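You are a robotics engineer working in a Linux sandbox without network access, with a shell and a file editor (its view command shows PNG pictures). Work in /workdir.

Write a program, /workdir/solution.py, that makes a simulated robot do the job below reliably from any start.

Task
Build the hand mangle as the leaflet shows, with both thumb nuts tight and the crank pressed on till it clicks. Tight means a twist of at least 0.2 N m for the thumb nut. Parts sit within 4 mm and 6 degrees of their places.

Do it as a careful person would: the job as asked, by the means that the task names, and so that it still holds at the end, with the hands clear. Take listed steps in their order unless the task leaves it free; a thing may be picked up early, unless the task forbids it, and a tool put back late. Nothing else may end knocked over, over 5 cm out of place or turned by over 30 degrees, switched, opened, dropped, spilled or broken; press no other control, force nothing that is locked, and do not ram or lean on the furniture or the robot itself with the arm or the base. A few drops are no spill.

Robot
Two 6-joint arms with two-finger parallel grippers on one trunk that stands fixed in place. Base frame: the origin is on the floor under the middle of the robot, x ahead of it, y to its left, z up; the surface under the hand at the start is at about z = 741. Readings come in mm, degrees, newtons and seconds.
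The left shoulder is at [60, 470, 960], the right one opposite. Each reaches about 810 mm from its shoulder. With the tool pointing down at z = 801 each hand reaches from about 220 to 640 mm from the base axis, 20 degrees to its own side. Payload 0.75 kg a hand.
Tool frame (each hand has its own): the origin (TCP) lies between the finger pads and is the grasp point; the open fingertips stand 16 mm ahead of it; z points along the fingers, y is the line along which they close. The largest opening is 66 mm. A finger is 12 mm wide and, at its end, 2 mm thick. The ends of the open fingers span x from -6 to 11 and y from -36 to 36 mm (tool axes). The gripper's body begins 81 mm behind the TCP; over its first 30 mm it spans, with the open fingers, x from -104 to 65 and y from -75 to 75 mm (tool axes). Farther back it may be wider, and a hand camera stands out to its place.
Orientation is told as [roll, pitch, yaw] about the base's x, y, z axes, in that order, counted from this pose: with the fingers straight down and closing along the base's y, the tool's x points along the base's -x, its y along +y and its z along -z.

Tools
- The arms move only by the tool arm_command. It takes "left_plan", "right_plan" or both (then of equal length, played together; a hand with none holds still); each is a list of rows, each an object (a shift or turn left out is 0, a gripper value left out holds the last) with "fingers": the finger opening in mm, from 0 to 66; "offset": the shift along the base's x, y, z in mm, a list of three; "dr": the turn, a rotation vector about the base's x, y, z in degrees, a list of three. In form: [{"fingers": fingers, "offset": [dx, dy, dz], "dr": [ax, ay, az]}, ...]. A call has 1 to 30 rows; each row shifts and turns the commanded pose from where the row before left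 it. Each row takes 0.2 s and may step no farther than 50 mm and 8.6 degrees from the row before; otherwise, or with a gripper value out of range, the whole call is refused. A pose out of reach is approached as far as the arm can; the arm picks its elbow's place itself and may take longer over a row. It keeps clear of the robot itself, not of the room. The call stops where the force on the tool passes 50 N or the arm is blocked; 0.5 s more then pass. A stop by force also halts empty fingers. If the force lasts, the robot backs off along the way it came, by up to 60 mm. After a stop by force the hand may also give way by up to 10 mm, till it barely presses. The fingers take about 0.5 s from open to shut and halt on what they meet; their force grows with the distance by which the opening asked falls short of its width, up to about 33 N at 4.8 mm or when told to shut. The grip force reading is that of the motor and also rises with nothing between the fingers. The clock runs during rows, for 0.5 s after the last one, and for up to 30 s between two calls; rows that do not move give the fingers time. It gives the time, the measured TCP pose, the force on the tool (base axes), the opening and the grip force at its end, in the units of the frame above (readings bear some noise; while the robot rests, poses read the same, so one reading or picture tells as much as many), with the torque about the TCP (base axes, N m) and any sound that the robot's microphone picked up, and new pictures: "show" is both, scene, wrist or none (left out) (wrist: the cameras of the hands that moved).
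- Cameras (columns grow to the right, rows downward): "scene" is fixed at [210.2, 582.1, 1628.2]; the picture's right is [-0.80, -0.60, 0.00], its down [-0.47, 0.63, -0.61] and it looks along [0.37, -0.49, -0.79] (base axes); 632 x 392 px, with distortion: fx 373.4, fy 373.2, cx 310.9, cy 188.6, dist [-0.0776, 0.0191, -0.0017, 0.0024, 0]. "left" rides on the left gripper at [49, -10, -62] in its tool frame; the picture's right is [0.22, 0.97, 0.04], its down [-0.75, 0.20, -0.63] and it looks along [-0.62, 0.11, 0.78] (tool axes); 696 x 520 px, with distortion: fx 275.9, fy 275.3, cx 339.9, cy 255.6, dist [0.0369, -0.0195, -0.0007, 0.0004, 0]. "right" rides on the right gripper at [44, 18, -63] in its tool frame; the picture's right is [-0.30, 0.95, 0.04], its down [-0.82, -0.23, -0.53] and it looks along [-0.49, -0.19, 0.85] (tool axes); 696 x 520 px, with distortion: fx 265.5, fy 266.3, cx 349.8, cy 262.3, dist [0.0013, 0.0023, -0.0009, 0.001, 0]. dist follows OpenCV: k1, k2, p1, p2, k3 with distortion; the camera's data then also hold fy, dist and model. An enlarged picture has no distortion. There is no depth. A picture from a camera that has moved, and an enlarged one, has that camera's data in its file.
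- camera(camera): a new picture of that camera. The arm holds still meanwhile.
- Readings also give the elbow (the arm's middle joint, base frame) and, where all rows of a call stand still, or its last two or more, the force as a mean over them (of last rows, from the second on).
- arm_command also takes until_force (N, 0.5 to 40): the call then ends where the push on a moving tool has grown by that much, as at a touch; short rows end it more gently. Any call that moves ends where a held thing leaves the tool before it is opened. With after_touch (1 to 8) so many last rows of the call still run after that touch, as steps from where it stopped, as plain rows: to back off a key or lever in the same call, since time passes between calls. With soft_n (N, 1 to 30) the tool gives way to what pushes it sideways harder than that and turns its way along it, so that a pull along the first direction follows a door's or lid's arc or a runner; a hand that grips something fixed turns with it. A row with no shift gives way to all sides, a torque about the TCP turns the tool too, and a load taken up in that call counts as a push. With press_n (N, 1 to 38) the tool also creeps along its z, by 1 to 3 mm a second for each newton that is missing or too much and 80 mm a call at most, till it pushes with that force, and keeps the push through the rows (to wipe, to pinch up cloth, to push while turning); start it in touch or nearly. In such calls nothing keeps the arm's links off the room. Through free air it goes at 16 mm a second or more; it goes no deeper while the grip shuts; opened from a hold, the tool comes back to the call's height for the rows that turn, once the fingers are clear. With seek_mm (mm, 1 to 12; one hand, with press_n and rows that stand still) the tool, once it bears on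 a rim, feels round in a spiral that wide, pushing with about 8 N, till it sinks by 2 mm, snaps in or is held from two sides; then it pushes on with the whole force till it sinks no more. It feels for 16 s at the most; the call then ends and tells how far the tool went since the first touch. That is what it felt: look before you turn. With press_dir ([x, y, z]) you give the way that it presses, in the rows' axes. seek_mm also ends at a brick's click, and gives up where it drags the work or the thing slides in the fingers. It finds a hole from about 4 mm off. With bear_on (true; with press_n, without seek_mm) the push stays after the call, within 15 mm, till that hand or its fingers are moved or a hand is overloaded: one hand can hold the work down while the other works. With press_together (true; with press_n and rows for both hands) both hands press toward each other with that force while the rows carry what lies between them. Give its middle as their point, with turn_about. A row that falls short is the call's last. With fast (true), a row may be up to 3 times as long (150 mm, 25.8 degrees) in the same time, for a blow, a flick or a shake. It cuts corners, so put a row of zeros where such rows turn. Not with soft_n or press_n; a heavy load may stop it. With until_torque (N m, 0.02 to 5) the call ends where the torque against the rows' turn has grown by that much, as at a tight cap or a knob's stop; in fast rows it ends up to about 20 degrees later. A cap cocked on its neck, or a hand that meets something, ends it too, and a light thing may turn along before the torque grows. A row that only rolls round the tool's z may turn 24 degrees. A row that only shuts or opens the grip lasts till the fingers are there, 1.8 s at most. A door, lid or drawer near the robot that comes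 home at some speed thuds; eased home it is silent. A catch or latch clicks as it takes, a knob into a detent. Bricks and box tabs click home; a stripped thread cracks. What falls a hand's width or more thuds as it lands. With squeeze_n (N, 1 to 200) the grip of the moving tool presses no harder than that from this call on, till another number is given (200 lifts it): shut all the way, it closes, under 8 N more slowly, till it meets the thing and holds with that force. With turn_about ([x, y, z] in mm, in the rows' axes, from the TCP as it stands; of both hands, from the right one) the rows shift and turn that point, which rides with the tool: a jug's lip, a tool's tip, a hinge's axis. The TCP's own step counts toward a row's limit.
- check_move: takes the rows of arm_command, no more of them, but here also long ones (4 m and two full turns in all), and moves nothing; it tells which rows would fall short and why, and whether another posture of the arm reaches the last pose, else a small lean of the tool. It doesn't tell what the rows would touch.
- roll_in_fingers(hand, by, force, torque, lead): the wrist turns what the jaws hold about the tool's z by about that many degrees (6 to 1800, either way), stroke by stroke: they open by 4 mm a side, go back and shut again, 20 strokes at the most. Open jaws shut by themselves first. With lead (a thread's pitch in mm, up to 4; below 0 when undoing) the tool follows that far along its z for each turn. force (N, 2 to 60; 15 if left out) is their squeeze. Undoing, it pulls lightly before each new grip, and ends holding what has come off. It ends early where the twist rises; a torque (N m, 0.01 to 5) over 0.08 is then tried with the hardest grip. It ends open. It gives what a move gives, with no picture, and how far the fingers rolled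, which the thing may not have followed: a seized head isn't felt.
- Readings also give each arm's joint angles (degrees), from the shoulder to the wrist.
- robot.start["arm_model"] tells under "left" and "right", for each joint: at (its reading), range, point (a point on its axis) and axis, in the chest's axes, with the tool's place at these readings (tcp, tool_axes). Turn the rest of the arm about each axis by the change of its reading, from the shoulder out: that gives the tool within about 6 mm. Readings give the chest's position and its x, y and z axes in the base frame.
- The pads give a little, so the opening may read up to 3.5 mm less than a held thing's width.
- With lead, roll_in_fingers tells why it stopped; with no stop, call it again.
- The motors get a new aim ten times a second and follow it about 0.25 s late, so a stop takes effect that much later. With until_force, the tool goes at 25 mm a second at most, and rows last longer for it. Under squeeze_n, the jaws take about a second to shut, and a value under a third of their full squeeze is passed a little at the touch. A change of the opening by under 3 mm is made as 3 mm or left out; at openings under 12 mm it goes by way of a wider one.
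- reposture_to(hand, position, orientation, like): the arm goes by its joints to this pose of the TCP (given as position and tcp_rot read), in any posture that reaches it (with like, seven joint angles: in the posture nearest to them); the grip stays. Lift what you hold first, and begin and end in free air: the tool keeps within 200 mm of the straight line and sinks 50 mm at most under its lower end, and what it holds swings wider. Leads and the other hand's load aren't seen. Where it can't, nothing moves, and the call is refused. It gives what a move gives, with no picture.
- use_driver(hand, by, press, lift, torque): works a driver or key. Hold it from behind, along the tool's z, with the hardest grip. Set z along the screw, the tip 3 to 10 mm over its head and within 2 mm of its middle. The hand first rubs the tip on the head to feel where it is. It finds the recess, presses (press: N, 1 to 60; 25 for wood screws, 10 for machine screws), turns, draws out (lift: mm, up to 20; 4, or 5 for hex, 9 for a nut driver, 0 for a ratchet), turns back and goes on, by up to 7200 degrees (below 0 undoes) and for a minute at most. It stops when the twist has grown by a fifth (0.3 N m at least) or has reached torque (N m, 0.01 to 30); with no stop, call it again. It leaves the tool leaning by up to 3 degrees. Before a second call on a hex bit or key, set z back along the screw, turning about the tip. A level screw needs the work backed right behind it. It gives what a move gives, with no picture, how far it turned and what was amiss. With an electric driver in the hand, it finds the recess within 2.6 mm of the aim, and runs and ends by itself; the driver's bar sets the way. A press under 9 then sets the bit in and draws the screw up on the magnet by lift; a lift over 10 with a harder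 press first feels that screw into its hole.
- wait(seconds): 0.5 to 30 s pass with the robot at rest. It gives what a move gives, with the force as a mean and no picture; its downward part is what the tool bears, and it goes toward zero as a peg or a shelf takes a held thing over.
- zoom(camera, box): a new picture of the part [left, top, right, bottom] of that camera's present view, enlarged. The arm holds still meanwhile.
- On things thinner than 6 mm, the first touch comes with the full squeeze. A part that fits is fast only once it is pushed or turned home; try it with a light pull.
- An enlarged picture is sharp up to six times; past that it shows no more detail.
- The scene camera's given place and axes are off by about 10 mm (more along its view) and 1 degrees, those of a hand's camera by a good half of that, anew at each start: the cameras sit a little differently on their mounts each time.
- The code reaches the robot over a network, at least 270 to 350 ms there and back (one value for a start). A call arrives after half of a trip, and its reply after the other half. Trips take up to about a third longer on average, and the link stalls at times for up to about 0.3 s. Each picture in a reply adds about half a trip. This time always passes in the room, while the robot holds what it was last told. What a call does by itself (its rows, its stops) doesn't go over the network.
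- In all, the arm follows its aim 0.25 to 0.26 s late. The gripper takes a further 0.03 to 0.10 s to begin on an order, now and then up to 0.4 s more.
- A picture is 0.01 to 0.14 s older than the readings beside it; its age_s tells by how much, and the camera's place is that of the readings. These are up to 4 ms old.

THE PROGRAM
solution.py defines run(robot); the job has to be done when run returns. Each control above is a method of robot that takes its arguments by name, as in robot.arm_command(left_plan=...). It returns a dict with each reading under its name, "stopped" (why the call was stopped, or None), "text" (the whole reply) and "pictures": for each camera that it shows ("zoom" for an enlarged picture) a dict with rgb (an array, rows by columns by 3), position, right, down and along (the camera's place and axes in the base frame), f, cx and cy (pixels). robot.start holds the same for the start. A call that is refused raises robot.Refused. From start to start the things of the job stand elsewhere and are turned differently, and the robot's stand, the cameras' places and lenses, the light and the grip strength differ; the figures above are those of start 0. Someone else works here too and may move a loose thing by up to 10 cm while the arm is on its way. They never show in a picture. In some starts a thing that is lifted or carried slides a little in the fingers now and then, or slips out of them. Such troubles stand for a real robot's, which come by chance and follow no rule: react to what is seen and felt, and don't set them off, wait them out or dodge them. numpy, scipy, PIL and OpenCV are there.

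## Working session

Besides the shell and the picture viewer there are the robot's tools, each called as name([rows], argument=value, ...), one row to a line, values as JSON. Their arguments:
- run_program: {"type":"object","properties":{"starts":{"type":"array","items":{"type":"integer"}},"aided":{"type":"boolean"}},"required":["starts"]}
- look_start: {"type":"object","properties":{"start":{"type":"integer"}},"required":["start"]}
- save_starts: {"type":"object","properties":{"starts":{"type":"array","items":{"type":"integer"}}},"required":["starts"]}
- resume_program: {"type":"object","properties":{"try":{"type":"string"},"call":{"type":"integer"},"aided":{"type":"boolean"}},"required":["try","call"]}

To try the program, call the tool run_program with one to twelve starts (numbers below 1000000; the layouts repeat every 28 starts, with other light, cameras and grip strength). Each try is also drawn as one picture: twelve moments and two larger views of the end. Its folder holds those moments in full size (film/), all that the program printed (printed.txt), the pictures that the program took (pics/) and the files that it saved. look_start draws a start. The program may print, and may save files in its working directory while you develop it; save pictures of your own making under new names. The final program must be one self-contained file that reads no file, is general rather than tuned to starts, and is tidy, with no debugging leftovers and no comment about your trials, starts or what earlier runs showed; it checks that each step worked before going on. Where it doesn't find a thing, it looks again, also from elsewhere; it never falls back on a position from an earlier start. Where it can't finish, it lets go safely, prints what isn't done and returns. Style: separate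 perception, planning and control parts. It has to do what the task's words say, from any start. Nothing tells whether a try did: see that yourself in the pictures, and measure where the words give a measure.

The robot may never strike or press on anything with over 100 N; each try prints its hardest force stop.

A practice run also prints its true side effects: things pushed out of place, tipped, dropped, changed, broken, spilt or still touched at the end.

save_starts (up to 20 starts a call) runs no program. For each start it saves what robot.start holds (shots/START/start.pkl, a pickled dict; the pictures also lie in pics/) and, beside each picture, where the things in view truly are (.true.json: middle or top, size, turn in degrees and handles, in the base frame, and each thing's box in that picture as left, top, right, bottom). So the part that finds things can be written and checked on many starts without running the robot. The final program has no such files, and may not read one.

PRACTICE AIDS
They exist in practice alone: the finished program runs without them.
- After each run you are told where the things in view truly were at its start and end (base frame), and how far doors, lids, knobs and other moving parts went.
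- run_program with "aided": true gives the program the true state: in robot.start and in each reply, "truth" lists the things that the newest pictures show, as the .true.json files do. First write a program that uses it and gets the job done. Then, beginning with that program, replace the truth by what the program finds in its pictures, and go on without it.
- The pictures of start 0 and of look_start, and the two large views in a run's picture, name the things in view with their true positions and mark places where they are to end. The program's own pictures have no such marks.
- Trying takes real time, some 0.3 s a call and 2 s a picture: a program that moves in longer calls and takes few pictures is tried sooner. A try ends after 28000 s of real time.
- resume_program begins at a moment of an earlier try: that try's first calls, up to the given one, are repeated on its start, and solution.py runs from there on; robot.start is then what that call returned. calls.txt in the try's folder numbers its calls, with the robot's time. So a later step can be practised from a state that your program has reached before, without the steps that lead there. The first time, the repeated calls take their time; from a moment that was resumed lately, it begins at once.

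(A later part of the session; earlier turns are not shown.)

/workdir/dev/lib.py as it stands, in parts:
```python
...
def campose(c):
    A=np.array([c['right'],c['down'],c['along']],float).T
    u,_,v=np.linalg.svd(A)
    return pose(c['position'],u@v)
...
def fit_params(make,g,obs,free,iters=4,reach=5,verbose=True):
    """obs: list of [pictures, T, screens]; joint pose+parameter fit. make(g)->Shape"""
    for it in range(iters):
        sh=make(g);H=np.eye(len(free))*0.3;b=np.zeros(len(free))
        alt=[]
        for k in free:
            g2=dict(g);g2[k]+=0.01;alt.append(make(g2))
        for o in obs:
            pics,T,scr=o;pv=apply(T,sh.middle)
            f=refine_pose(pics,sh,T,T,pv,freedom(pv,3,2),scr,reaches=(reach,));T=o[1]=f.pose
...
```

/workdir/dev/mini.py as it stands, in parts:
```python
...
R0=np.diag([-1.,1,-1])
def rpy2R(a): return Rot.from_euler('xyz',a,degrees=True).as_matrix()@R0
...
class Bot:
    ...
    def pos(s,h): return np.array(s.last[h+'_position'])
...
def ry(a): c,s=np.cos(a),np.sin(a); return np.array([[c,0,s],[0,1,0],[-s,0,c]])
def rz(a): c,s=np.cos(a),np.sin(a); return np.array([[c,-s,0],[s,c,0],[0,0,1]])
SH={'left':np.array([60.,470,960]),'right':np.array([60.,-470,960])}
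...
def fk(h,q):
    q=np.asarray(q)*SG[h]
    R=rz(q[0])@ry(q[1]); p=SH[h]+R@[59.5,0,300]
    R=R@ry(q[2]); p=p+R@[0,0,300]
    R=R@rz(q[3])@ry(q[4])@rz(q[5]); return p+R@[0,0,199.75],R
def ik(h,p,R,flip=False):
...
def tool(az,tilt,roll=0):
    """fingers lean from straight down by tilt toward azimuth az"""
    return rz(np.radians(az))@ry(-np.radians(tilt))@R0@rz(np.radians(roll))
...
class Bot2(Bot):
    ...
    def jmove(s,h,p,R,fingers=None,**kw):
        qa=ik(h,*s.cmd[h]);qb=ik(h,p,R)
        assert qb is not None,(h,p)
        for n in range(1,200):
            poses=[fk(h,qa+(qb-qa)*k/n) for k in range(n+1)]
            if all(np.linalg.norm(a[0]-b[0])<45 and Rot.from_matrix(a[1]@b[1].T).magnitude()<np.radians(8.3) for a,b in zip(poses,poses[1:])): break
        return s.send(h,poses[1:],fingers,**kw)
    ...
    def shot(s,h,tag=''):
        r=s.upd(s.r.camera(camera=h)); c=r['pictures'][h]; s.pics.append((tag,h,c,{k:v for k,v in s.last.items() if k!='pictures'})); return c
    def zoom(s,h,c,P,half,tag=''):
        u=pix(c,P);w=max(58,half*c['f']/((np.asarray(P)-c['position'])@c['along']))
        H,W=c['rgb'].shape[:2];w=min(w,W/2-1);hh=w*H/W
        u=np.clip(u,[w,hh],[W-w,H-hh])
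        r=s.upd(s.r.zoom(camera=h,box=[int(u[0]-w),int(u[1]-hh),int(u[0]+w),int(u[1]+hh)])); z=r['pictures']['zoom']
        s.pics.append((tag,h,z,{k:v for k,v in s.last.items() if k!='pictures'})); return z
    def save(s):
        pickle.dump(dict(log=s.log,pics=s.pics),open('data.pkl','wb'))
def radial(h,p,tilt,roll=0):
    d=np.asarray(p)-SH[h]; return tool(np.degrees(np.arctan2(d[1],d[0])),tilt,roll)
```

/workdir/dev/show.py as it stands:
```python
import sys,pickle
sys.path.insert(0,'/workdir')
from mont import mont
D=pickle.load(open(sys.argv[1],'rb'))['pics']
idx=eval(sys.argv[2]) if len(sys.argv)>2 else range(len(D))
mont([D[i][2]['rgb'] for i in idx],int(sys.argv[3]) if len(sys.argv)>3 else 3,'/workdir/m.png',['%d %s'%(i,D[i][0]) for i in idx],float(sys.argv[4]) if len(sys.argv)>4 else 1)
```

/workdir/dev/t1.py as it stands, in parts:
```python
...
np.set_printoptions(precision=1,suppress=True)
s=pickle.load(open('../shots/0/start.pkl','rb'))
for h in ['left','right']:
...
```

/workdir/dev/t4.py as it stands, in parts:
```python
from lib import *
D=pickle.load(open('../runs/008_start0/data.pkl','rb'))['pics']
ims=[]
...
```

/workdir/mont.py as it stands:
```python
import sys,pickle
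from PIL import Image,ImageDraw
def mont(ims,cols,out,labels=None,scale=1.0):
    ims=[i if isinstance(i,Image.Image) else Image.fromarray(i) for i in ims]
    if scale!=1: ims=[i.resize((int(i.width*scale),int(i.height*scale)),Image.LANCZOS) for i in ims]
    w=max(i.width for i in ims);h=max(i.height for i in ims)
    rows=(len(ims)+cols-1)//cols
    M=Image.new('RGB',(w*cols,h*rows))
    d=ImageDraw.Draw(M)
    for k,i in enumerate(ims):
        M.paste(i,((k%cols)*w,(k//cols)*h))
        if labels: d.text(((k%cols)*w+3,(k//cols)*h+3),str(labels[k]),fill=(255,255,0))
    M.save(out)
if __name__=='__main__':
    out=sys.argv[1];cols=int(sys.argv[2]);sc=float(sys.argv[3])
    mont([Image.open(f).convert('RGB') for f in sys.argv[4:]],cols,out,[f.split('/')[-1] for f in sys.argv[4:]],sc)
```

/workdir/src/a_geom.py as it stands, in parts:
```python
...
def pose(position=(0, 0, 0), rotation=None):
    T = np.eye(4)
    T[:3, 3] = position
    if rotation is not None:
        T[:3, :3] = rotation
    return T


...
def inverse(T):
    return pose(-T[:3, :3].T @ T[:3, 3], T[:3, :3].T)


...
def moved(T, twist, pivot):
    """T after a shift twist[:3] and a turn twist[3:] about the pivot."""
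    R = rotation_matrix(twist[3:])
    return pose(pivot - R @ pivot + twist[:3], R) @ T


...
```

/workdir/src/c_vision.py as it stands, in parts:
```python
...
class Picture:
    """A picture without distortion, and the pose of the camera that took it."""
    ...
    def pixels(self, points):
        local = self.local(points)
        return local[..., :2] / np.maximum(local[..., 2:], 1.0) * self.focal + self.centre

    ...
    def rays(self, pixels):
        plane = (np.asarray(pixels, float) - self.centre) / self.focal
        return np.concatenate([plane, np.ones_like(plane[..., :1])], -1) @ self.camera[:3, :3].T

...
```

View /workdir/m.png

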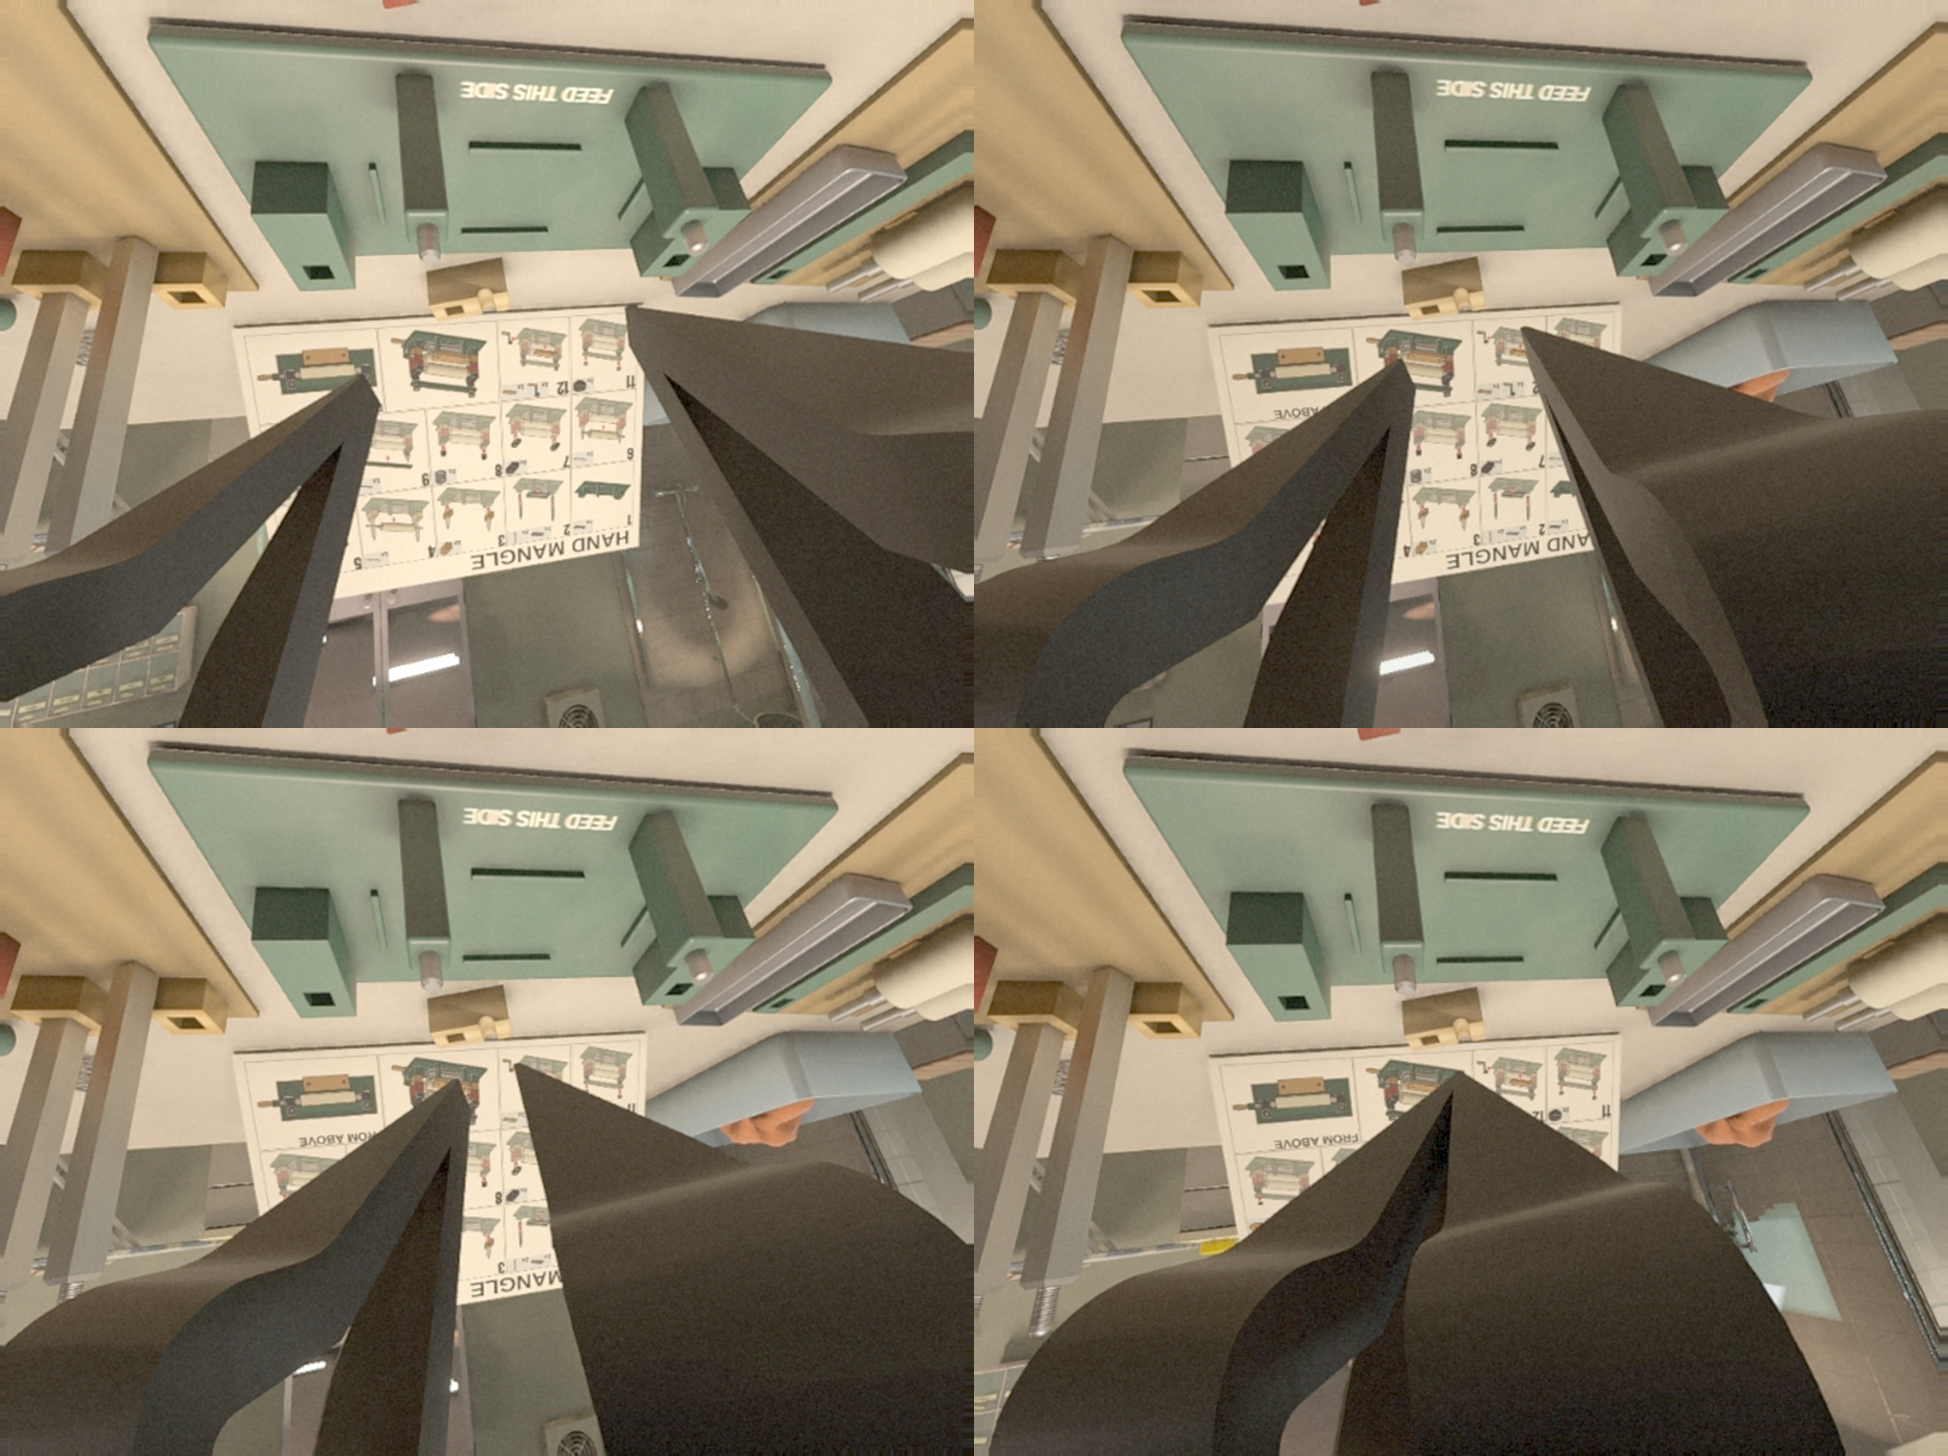

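```bash
cd /workdir/dev; cat > fing0.py <<'EOF'
from lib import *
import mini
from scipy.optimize import least_squares
D=pickle.load(open('../runs/008_start0/data.pkl','rb'))['pics']
s=pickle.load(open('../shots/0/start.pkl','rb'))
M=inverse(pose(s['right_position'],mini.rpy2R(s['right_tcp_rot'])))@campose(s['pictures']['right'])
print(M)
pic=Picture(D[0][2],M)
O=[(66,(0,0),-1,dict(A=(363,376),C=(357,376),B=(380,406),D=(344,441),K1=(145,550),K2=(80,557),E=(162,627))),
(66,(0,0),1,dict(A=(627,306),B=(629,341),C=(637,304),D=(663,371),K1=(862,434),E=(885,548))),
(30,(974,0),-1,dict(A=(1400,358),B=(1415,383),D=(1391,423),K1=(1226,541),K2=(1130,548),E=(1257,612))),
(30,(974,0),1,dict(A=(1522,327),B=(1534,366),C=(1528,327),D=(1561,405),K1=(1613,472),K2=(1815,418),E=(1640,583))),
(14,(0,728),-1,dict(A=(457,1079),B=(469,1102),D=(452,1146),K1=(318,1252),K2=(215,1248),E=(345,1330))),
(14,(0,728),1,dict(A=(515,1063),K1=(553,1222),K2=(745,1165))),
(0,(974,728),-1,dict(A=(1458,1071),K2=(1230,1245),K1=(1340,1242))),(0,(974,728),1,dict(K2=(1632,1183),K1=(1445,1240)))]
K=['A','B','C','D','K1','K2','E']
def res(x):
    r=[];pic.camera=moved(M,x[-6:]*[1,1,1,DEG,DEG,DEG],M[:3,3])
    for w,off,sg,o in O:
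        for k,u in o.items():
            p=x[3*K.index(k):][:3]+[0,w/2,0];p=p*[1,sg,1]
            r+=list(pic.pixels(p)-(np.array(u)-off)/1.4)
    return np.r_[r,x[-6:]/[.1,5,.1,.6,.6,.6]]
s=least_squares(res,np.r_[np.tile([5,0,0],7),np.zeros(6)],loss='soft_l1')
for k in K: print(k,s.x[3*K.index(k):][:3])
print(s.x[-6:],s.fun.std());res(s.x)
for w,off,sg,u in [(66,(0,0),-1,(292,727)),(66,(0,0),1,(833,727)),(30,(974,0),-1,(1372,727)),(14,(0,728),-1,(447,1455)),(66,(0,0),-1,(258,727)),(66,(0,0),1,(868,727))]:
    r=pic.rays((np.array(u)-off)/1.4);print(pic.eye+r*(sg*(w/2+s.x[4])-pic.eye[1])/r[1])
EOF
python3 fing0.py
```

```text
[[ -0.3   -0.82  -0.49  43.43]
 [  0.95  -0.23  -0.19  18.1 ]
 [  0.04  -0.53   0.85 -63.63]
 [  0.     0.     0.     1.  ]]
A [ 5.22  0.11 13.45]
B [-4.51  0.41 14.93]
C [ 5.34  1.38 13.04]
D [-1.78  1.78 -2.94]
K1 [ 14.38   6.47 -38.84]
K2 [ 12.78  25.24 -35.43]
E [  4.83   6.93 -42.95]
[-0.   -0.3  -0.    0.93  0.    0.39] 3.408572470399249
[-17.89 -33.41 -47.01]
[-10.6   33.41 -50.28]
[-16.95 -15.41 -47.63]
[-14.98  -7.41 -48.3 ]
[-11.27 -33.41 -48.69]
[ -2.46  33.41 -52.34]
```

```bash
cd /workdir; cat >> dev/mini.py <<'EOF'
OFF={'right':np.radians([.52,.98,-.65,-2.3,.85,1.21]),'left':np.radians([-2.2,-.5,.16,5.1,1.46,-2.25])}
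def ok(q): return q is not None and q[2]>np.radians(24) and q[1]<1.17 and abs(q[4])>0.25 and abs(q[3])<2.2 and q[4]<2.1 and abs(q[5])<2.9 and q[2]<2.9
def readpose(h,p,R):
    q=ik(h,p,R)
    return None if not ok(q) else fk(h,q-OFF[h])
def viewpose(h,P,dist,az,el):
    # target seen along the tool's z turned by 8 degrees; el: degrees from straight down
    R=tool(az,el-12);d=rz(np.radians(az))@ry(-np.radians(el))@[0,0,-1]
    return readpose(h,np.array(P)-d*dist-R@[46,0,-62],R)
def survey(b,h,P,dist,half,views,tag):
    for az,el in views:
        v=viewpose(h,P,dist,az,el)
        if v is None: print('no view',tag,az,el);continue
        b.jmove(h,*v);c=dict(b.shot(h,tag))
        q=ik(h,b.pos(h),b.R(h));p1,R1=fk(h,q);p2,R2=fk(h,q+OFF[h]);M=R2@R1.T
        c['position']=p2+M@(c['position']-p1)
        for k in('right','down','along'): c[k]=M@c[k]
        b.zoom(h,c,P,half,tag+'z')
EOF
cat dev/mini.py > solution.py; cat >> solution.py <<'EOF'
def run(robot):
    np.set_printoptions(suppress=True,linewidth=160)
    b=Bot2(robot)
    for hh in SH: b.cmd[hh]=(b.pos(hh),R0)
    h='left'
    survey(b,h,(528,390,769),330,210,[(-90,25),(0,20),(-50,40)],'rollers')
    survey(b,h,(410,410,769),220,90,[(-90,35),(0,30),(-45,20)],'rollerend')
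    survey(b,h,(640,370,769),260,80,[(-60,40),(-10,40)],'rollerfar')
    survey(b,h,(519,277,754),280,170,[(-90,35),(-30,20)],'bar')
    survey(b,h,(400,296,754),200,50,[(-60,35),(-10,15)],'barend')
    survey(b,h,(584,199,757),260,110,[(-80,45),(-10,40)],'pan')
    survey(b,h,(369,180,754),240,100,[(-70,30),(0,20)],'shelf')
    b.jmove(h,[330,330,1050],radial(h,[330,330,1050],0))
    h='right'
    b.jmove(h,[380,-450,1030],tool(0,10))
    survey(b,h,(590,-420,755),260,70,[(-30,30),(0,45),(50,30),(20,15)],'crank')
    survey(b,h,(580,-515,758),220,55,[(-40,35),(20,50)],'beech')
    survey(b,h,(379,-339,757),170,30,[(10,10),(40,55)],'washer')
    survey(b,h,(432,-367,755),190,30,[(10,15),(40,55)],'nut')
    b.jmove(h,[400,-250,1030],tool(20,10))
    survey(b,h,(408,-46,764),190,60,[(10,35),(90,35),(50,50)],'red')
    survey(b,h,(323,-13,753),190,60,[(10,35),(100,45)],'black')
    b.jmove(h,[400,-250,1030],tool(20,10))
    b.jmove('left',[420,-10,1160],tool(-55,35))
    for roll in (0,90,-90):
        b.jmove('right',[440,-60,930],tool(70,80,roll))
        c=b.shot('left','grip');b.zoom('left',c,[420,-110,930],150,'grip')
    b.save()
EOF
cd dev; python3 -c "
from mini import *
for p,R,h in [([420,-10,1160],tool(-55,35),'left'),([420,60,1120],tool(-55,15),'left'),([380,50,1120],tool(-55,15),'left')]+[([440,-60,930],tool(70,80,r),'right') for r in (0,90,-90)]:
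    q=ik(h,p,R);print(None if q is None else np.degrees(q).round())
"
```

```text
None
None
[ 52.  30.  35.   1. 100.  -2.]
[  36.   28.  112.  133.   49. -152.]
[ 36.  28. 112. 133.  49. -62.]
[ 36.  28. 112. 133.  49. 118.]
```

```bash
cd /workdir; python3 - <<'EOF'
s=open('solution.py').read()
i=s.index("    b.jmove('left',[420,-10,1160]")
s=s[:i]+'''    b.jmove('left',[330,130,1080],tool(-55,20))
    for roll in (0,-90,-180):
        b.jmove('right',*readpose('right',[450,-90,900],tool(125,0,roll)))
        survey(b,'left',(450,-90,960),300,160,[(-55,68)],'grip')
    b.save()
'''
open('solution.py','w').write(s)
EOF
cd dev; python3 -c "
from mini import *
print([readpose('right',[450,-90,900],tool(125,0,roll)) is not None for roll in (0,-90,-180,90,180)],viewpose('left',(450,-90,960),300,-55,68))
print([np.degrees(ik('right',[450,-90,900],tool(125,0,roll))).round() for roll in (0,-90,-180,90,180)])
"
```

```text
[True, False, True, True, True] (array([ 326.1703675 ,   63.53611732, 1077.45220031]), array([[-0.25530013,  0.84071456,  0.47751531],
       [ 0.48028408,  0.53891101, -0.69202755],
       [-0.83913589,  0.05266827, -0.54136587]]))
[array([ 44.,  43.,  55.,   0.,  82., -81.]), array([  44.,   43.,   55.,    0.,   82., -171.]), array([44., 43., 55.,  0., 82., 99.]), array([44., 43., 55.,  0., 82.,  9.]), array([44., 43., 55.,  0., 82., 99.])]
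```

```bash
cd /workdir; sed -i 's/for roll in (0,-90,-180):/for roll in (35,125,215):/' solution.py
```

```text
(no output)
```

run_program(starts=[0], aided=true)

```text
start 0: the program ran to its end; ended at 147 s after 107 calls; force stops 0; side effects: none; picture: runs/009_start0/film.png
truly, at the start (base frame, mm): mangle base middle [527.0, -15.0, 790.0], turned -92.0 degrees; drip pan middle [584.0, 199.0, 757.0], turned 171.0 degrees; feed shelf middle [369.0, 180.0, 754.0], turned -90.0 degrees; top bar middle [519.0, 277.0, 754.0], turned 171.0 degrees; long axle roller middle [535.0, 425.0, 769.0], turned 81.0 degrees; short axle roller middle [521.0, 352.0, 769.0], turned 81.0 degrees; square post middle [570.0, -244.0, 845.0], turned -164.0 degrees; beech bearing middle [633.0, -38.0, 758.0], turned -167.0 degrees; red bearing middle [515.0, -298.0, 770.0], turned -92.0 degrees; black bearing middle [499.0, -362.0, 759.0], turned -118.0 degrees; pressure spring middle [474.0, -404.0, 761.0], turned 17.0 degrees; thick washer middle [379.0, -339.0, 757.0], turned 88.0 degrees; square post middle [589.0, -294.0, 845.0], turned 2.0 degrees; beech bearing middle [580.0, -515.0, 758.0], turned -135.0 degrees; red bearing middle [408.0, -46.0, 764.0], turned 11.0 degrees; black bearing middle [323.0, -13.0, 753.0], turned -53.0 degrees
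truly, at the end (base frame, mm): mangle base middle [527.0, -15.0, 790.0], turned -92.0 degrees; drip pan middle [584.0, 199.0, 757.0], turned 171.0 degrees; feed shelf middle [369.0, 180.0, 754.0], turned -90.0 degrees; top bar middle [519.0, 277.0, 754.0], turned 171.0 degrees; long axle roller middle [535.0, 425.0, 769.0], turned 81.0 degrees; short axle roller middle [521.0, 352.0, 769.0], turned 81.0 degrees; square post middle [570.0, -244.0, 845.0], turned -164.0 degrees; beech bearing middle [633.0, -38.0, 758.0], turned -167.0 degrees; red bearing middle [515.0, -298.0, 770.0], turned -92.0 degrees; black bearing middle [499.0, -362.0, 759.0], turned -118.0 degrees; pressure spring middle [474.0, -404.0, 761.0], turned 17.0 degrees; thick washer middle [379.0, -339.0, 757.0], turned 88.0 degrees; square post middle [589.0, -294.0, 845.0], turned 2.0 degrees; beech bearing middle [580.0, -515.0, 758.0], turned -135.0 degrees; red bearing middle [408.0, -46.0, 764.0], turned 11.0 degrees; black bearing middle [323.0, -13.0, 753.0], turned -53.0 degrees
no view red 50 50
```

```bash
cd /workdir; python3 -c "
import pickle
D=pickle.load(open('runs/009_start0/data.pkl','rb'))['pics']
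print([(i,d[0]) for i,d in enumerate(D) if d[0].endswith('z')])
s=set()
for d in D:
    for t in d[3]['truth']:
        k=str(t)
        if k not in s and t['name'] not in ('square post',) and 'bearing' not in t['name']: s.add(k);print(t)
"; python3 dev/show.py runs/009_start0/data.pkl "[i for i,d in enumerate(D) if d[0].endswith('z')][:16]" 4 0.75
```

```text
[(1, 'rollersz'), (3, 'rollersz'), (5, 'rollersz'), (7, 'rollerendz'), (9, 'rollerendz'), (11, 'rollerendz'), (13, 'rollerfarz'), (15, 'rollerfarz'), (17, 'barz'), (19, 'barz'), (21, 'barendz'), (23, 'barendz'), (25, 'panz'), (27, 'panz'), (29, 'shelfz'), (31, 'shelfz'), (33, 'crankz'), (35, 'crankz'), (37, 'crankz'), (39, 'crankz'), (41, 'beechz'), (43, 'beechz'), (45, 'washerz'), (47, 'washerz'), (49, 'nutz'), (51, 'nutz'), (53, 'redz'), (55, 'redz'), (57, 'blackz'), (59, 'blackz'), (61, 'gripz'), (63, 'gripz'), (65, 'gripz')]
{'name': 'mangle base', 'centre': [527.0, -15.0, 790.0], 'size': [300.0, 130.0, 97.0], 'yaw': -92.0, 'tilt': 0, 'foot_top_z': [741.0, 838.0]}
{'name': 'drip pan', 'centre': [584.0, 199.0, 757.0], 'size': [150.0, 56.0, 20.0], 'yaw': 171.0, 'tilt': 0, 'foot_top_z': [747.0, 767.0]}
{'name': 'feed shelf', 'centre': [369.0, 180.0, 754.0], 'size': [140.0, 48.0, 15.0], 'yaw': -90.0, 'tilt': 4, 'foot_top_z': [741.0, 766.0]}
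{'name': 'top bar', 'centre': [519.0, 277.0, 754.0], 'size': [270.0, 28.0, 14.0], 'yaw': 171.0, 'tilt': 0, 'foot_top_z': [747.0, 761.0]}
{'name': 'long axle roller', 'centre': [535.0, 425.0, 769.0], 'size': [44.0, 44.0, 296.0], 'yaw': 81.0, 'tilt': 90, 'foot_top_z': [746.0, 792.0]}
{'name': 'short axle roller', 'centre': [521.0, 352.0, 769.0], 'size': [44.0, 44.0, 268.0], 'yaw': 81.0, 'tilt': 90, 'foot_top_z': [746.0, 792.0]}
{'name': 'pressure spring', 'centre': [474.0, -404.0, 761.0], 'size': [28.0, 28.0, 28.0], 'yaw': 17.0, 'tilt': 0, 'foot_top_z': [747.0, 775.0]}
{'name': 'thick washer', 'centre': [379.0, -339.0, 757.0], 'size': [26.0, 26.0, 4.0], 'yaw': 88.0, 'tilt': 0, 'foot_top_z': [755.0, 759.0]}
{'name': 'pressure spring', 'centre': [699.0, -367.0, 755.0], 'size': [28.0, 28.0, 28.0], 'yaw': 78.0, 'tilt': 0, 'foot_top_z': [741.0, 769.0]}
```

View /workdir/m.png

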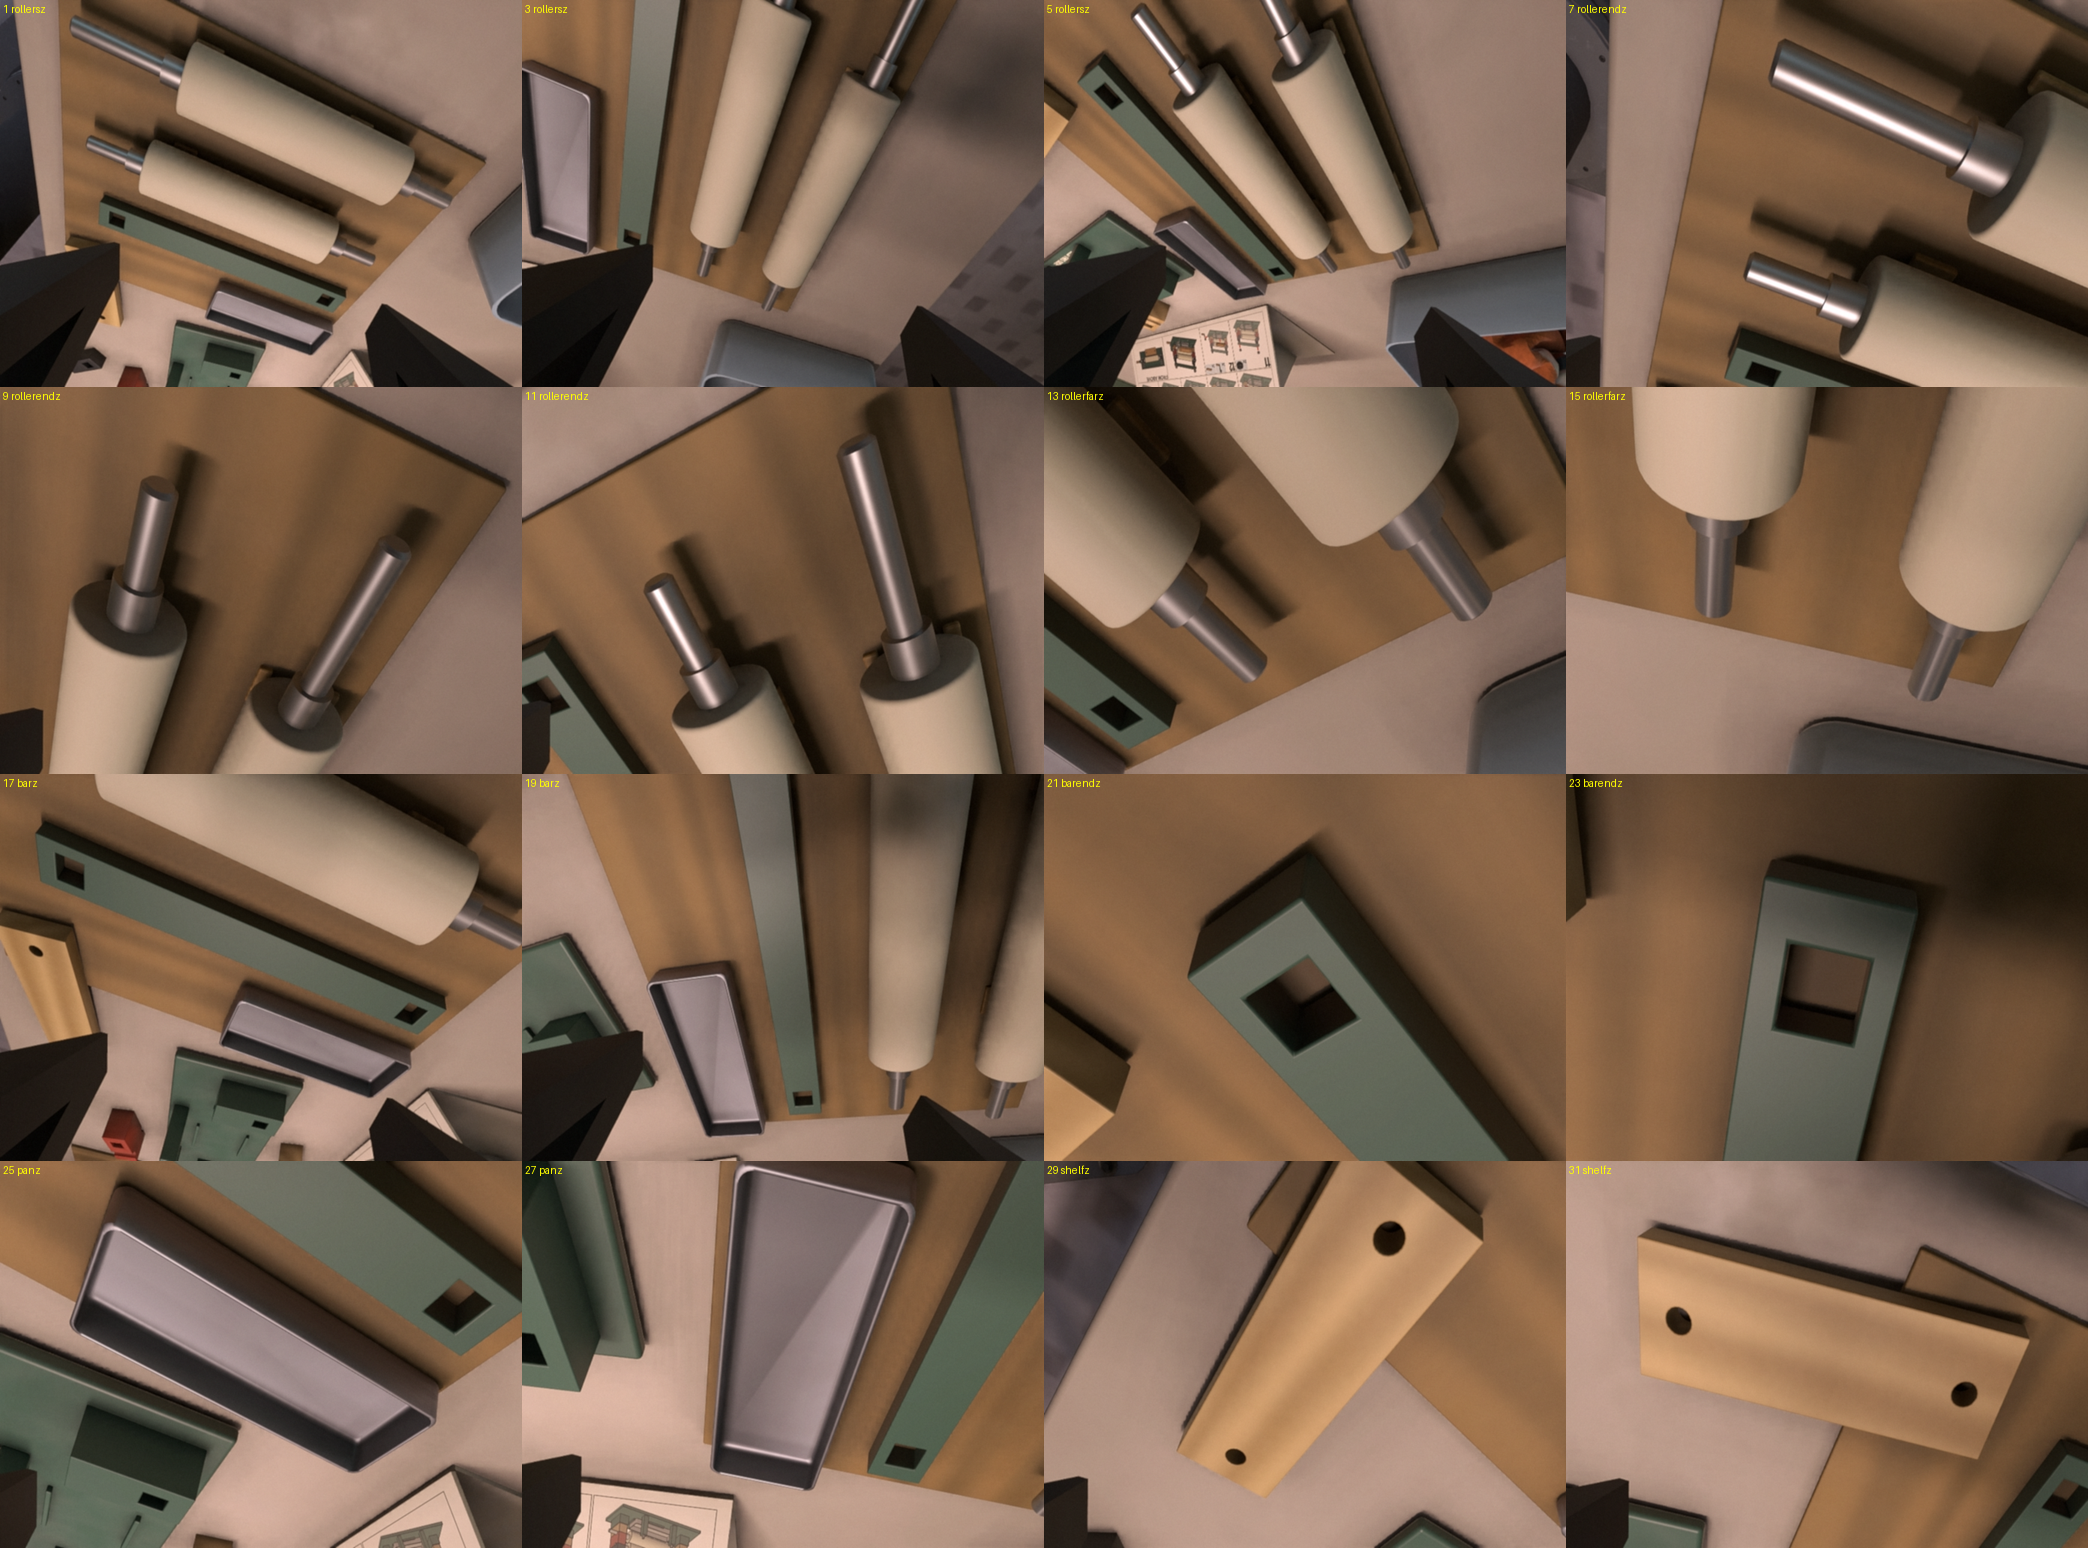

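```bash
cd /workdir; python3 dev/show.py runs/009_start0/data.pkl "[33,35,37,39,41,43,45,47,49,51,53,55,57,61,63,65]" 4 0.75
```

```text
(no output)
```

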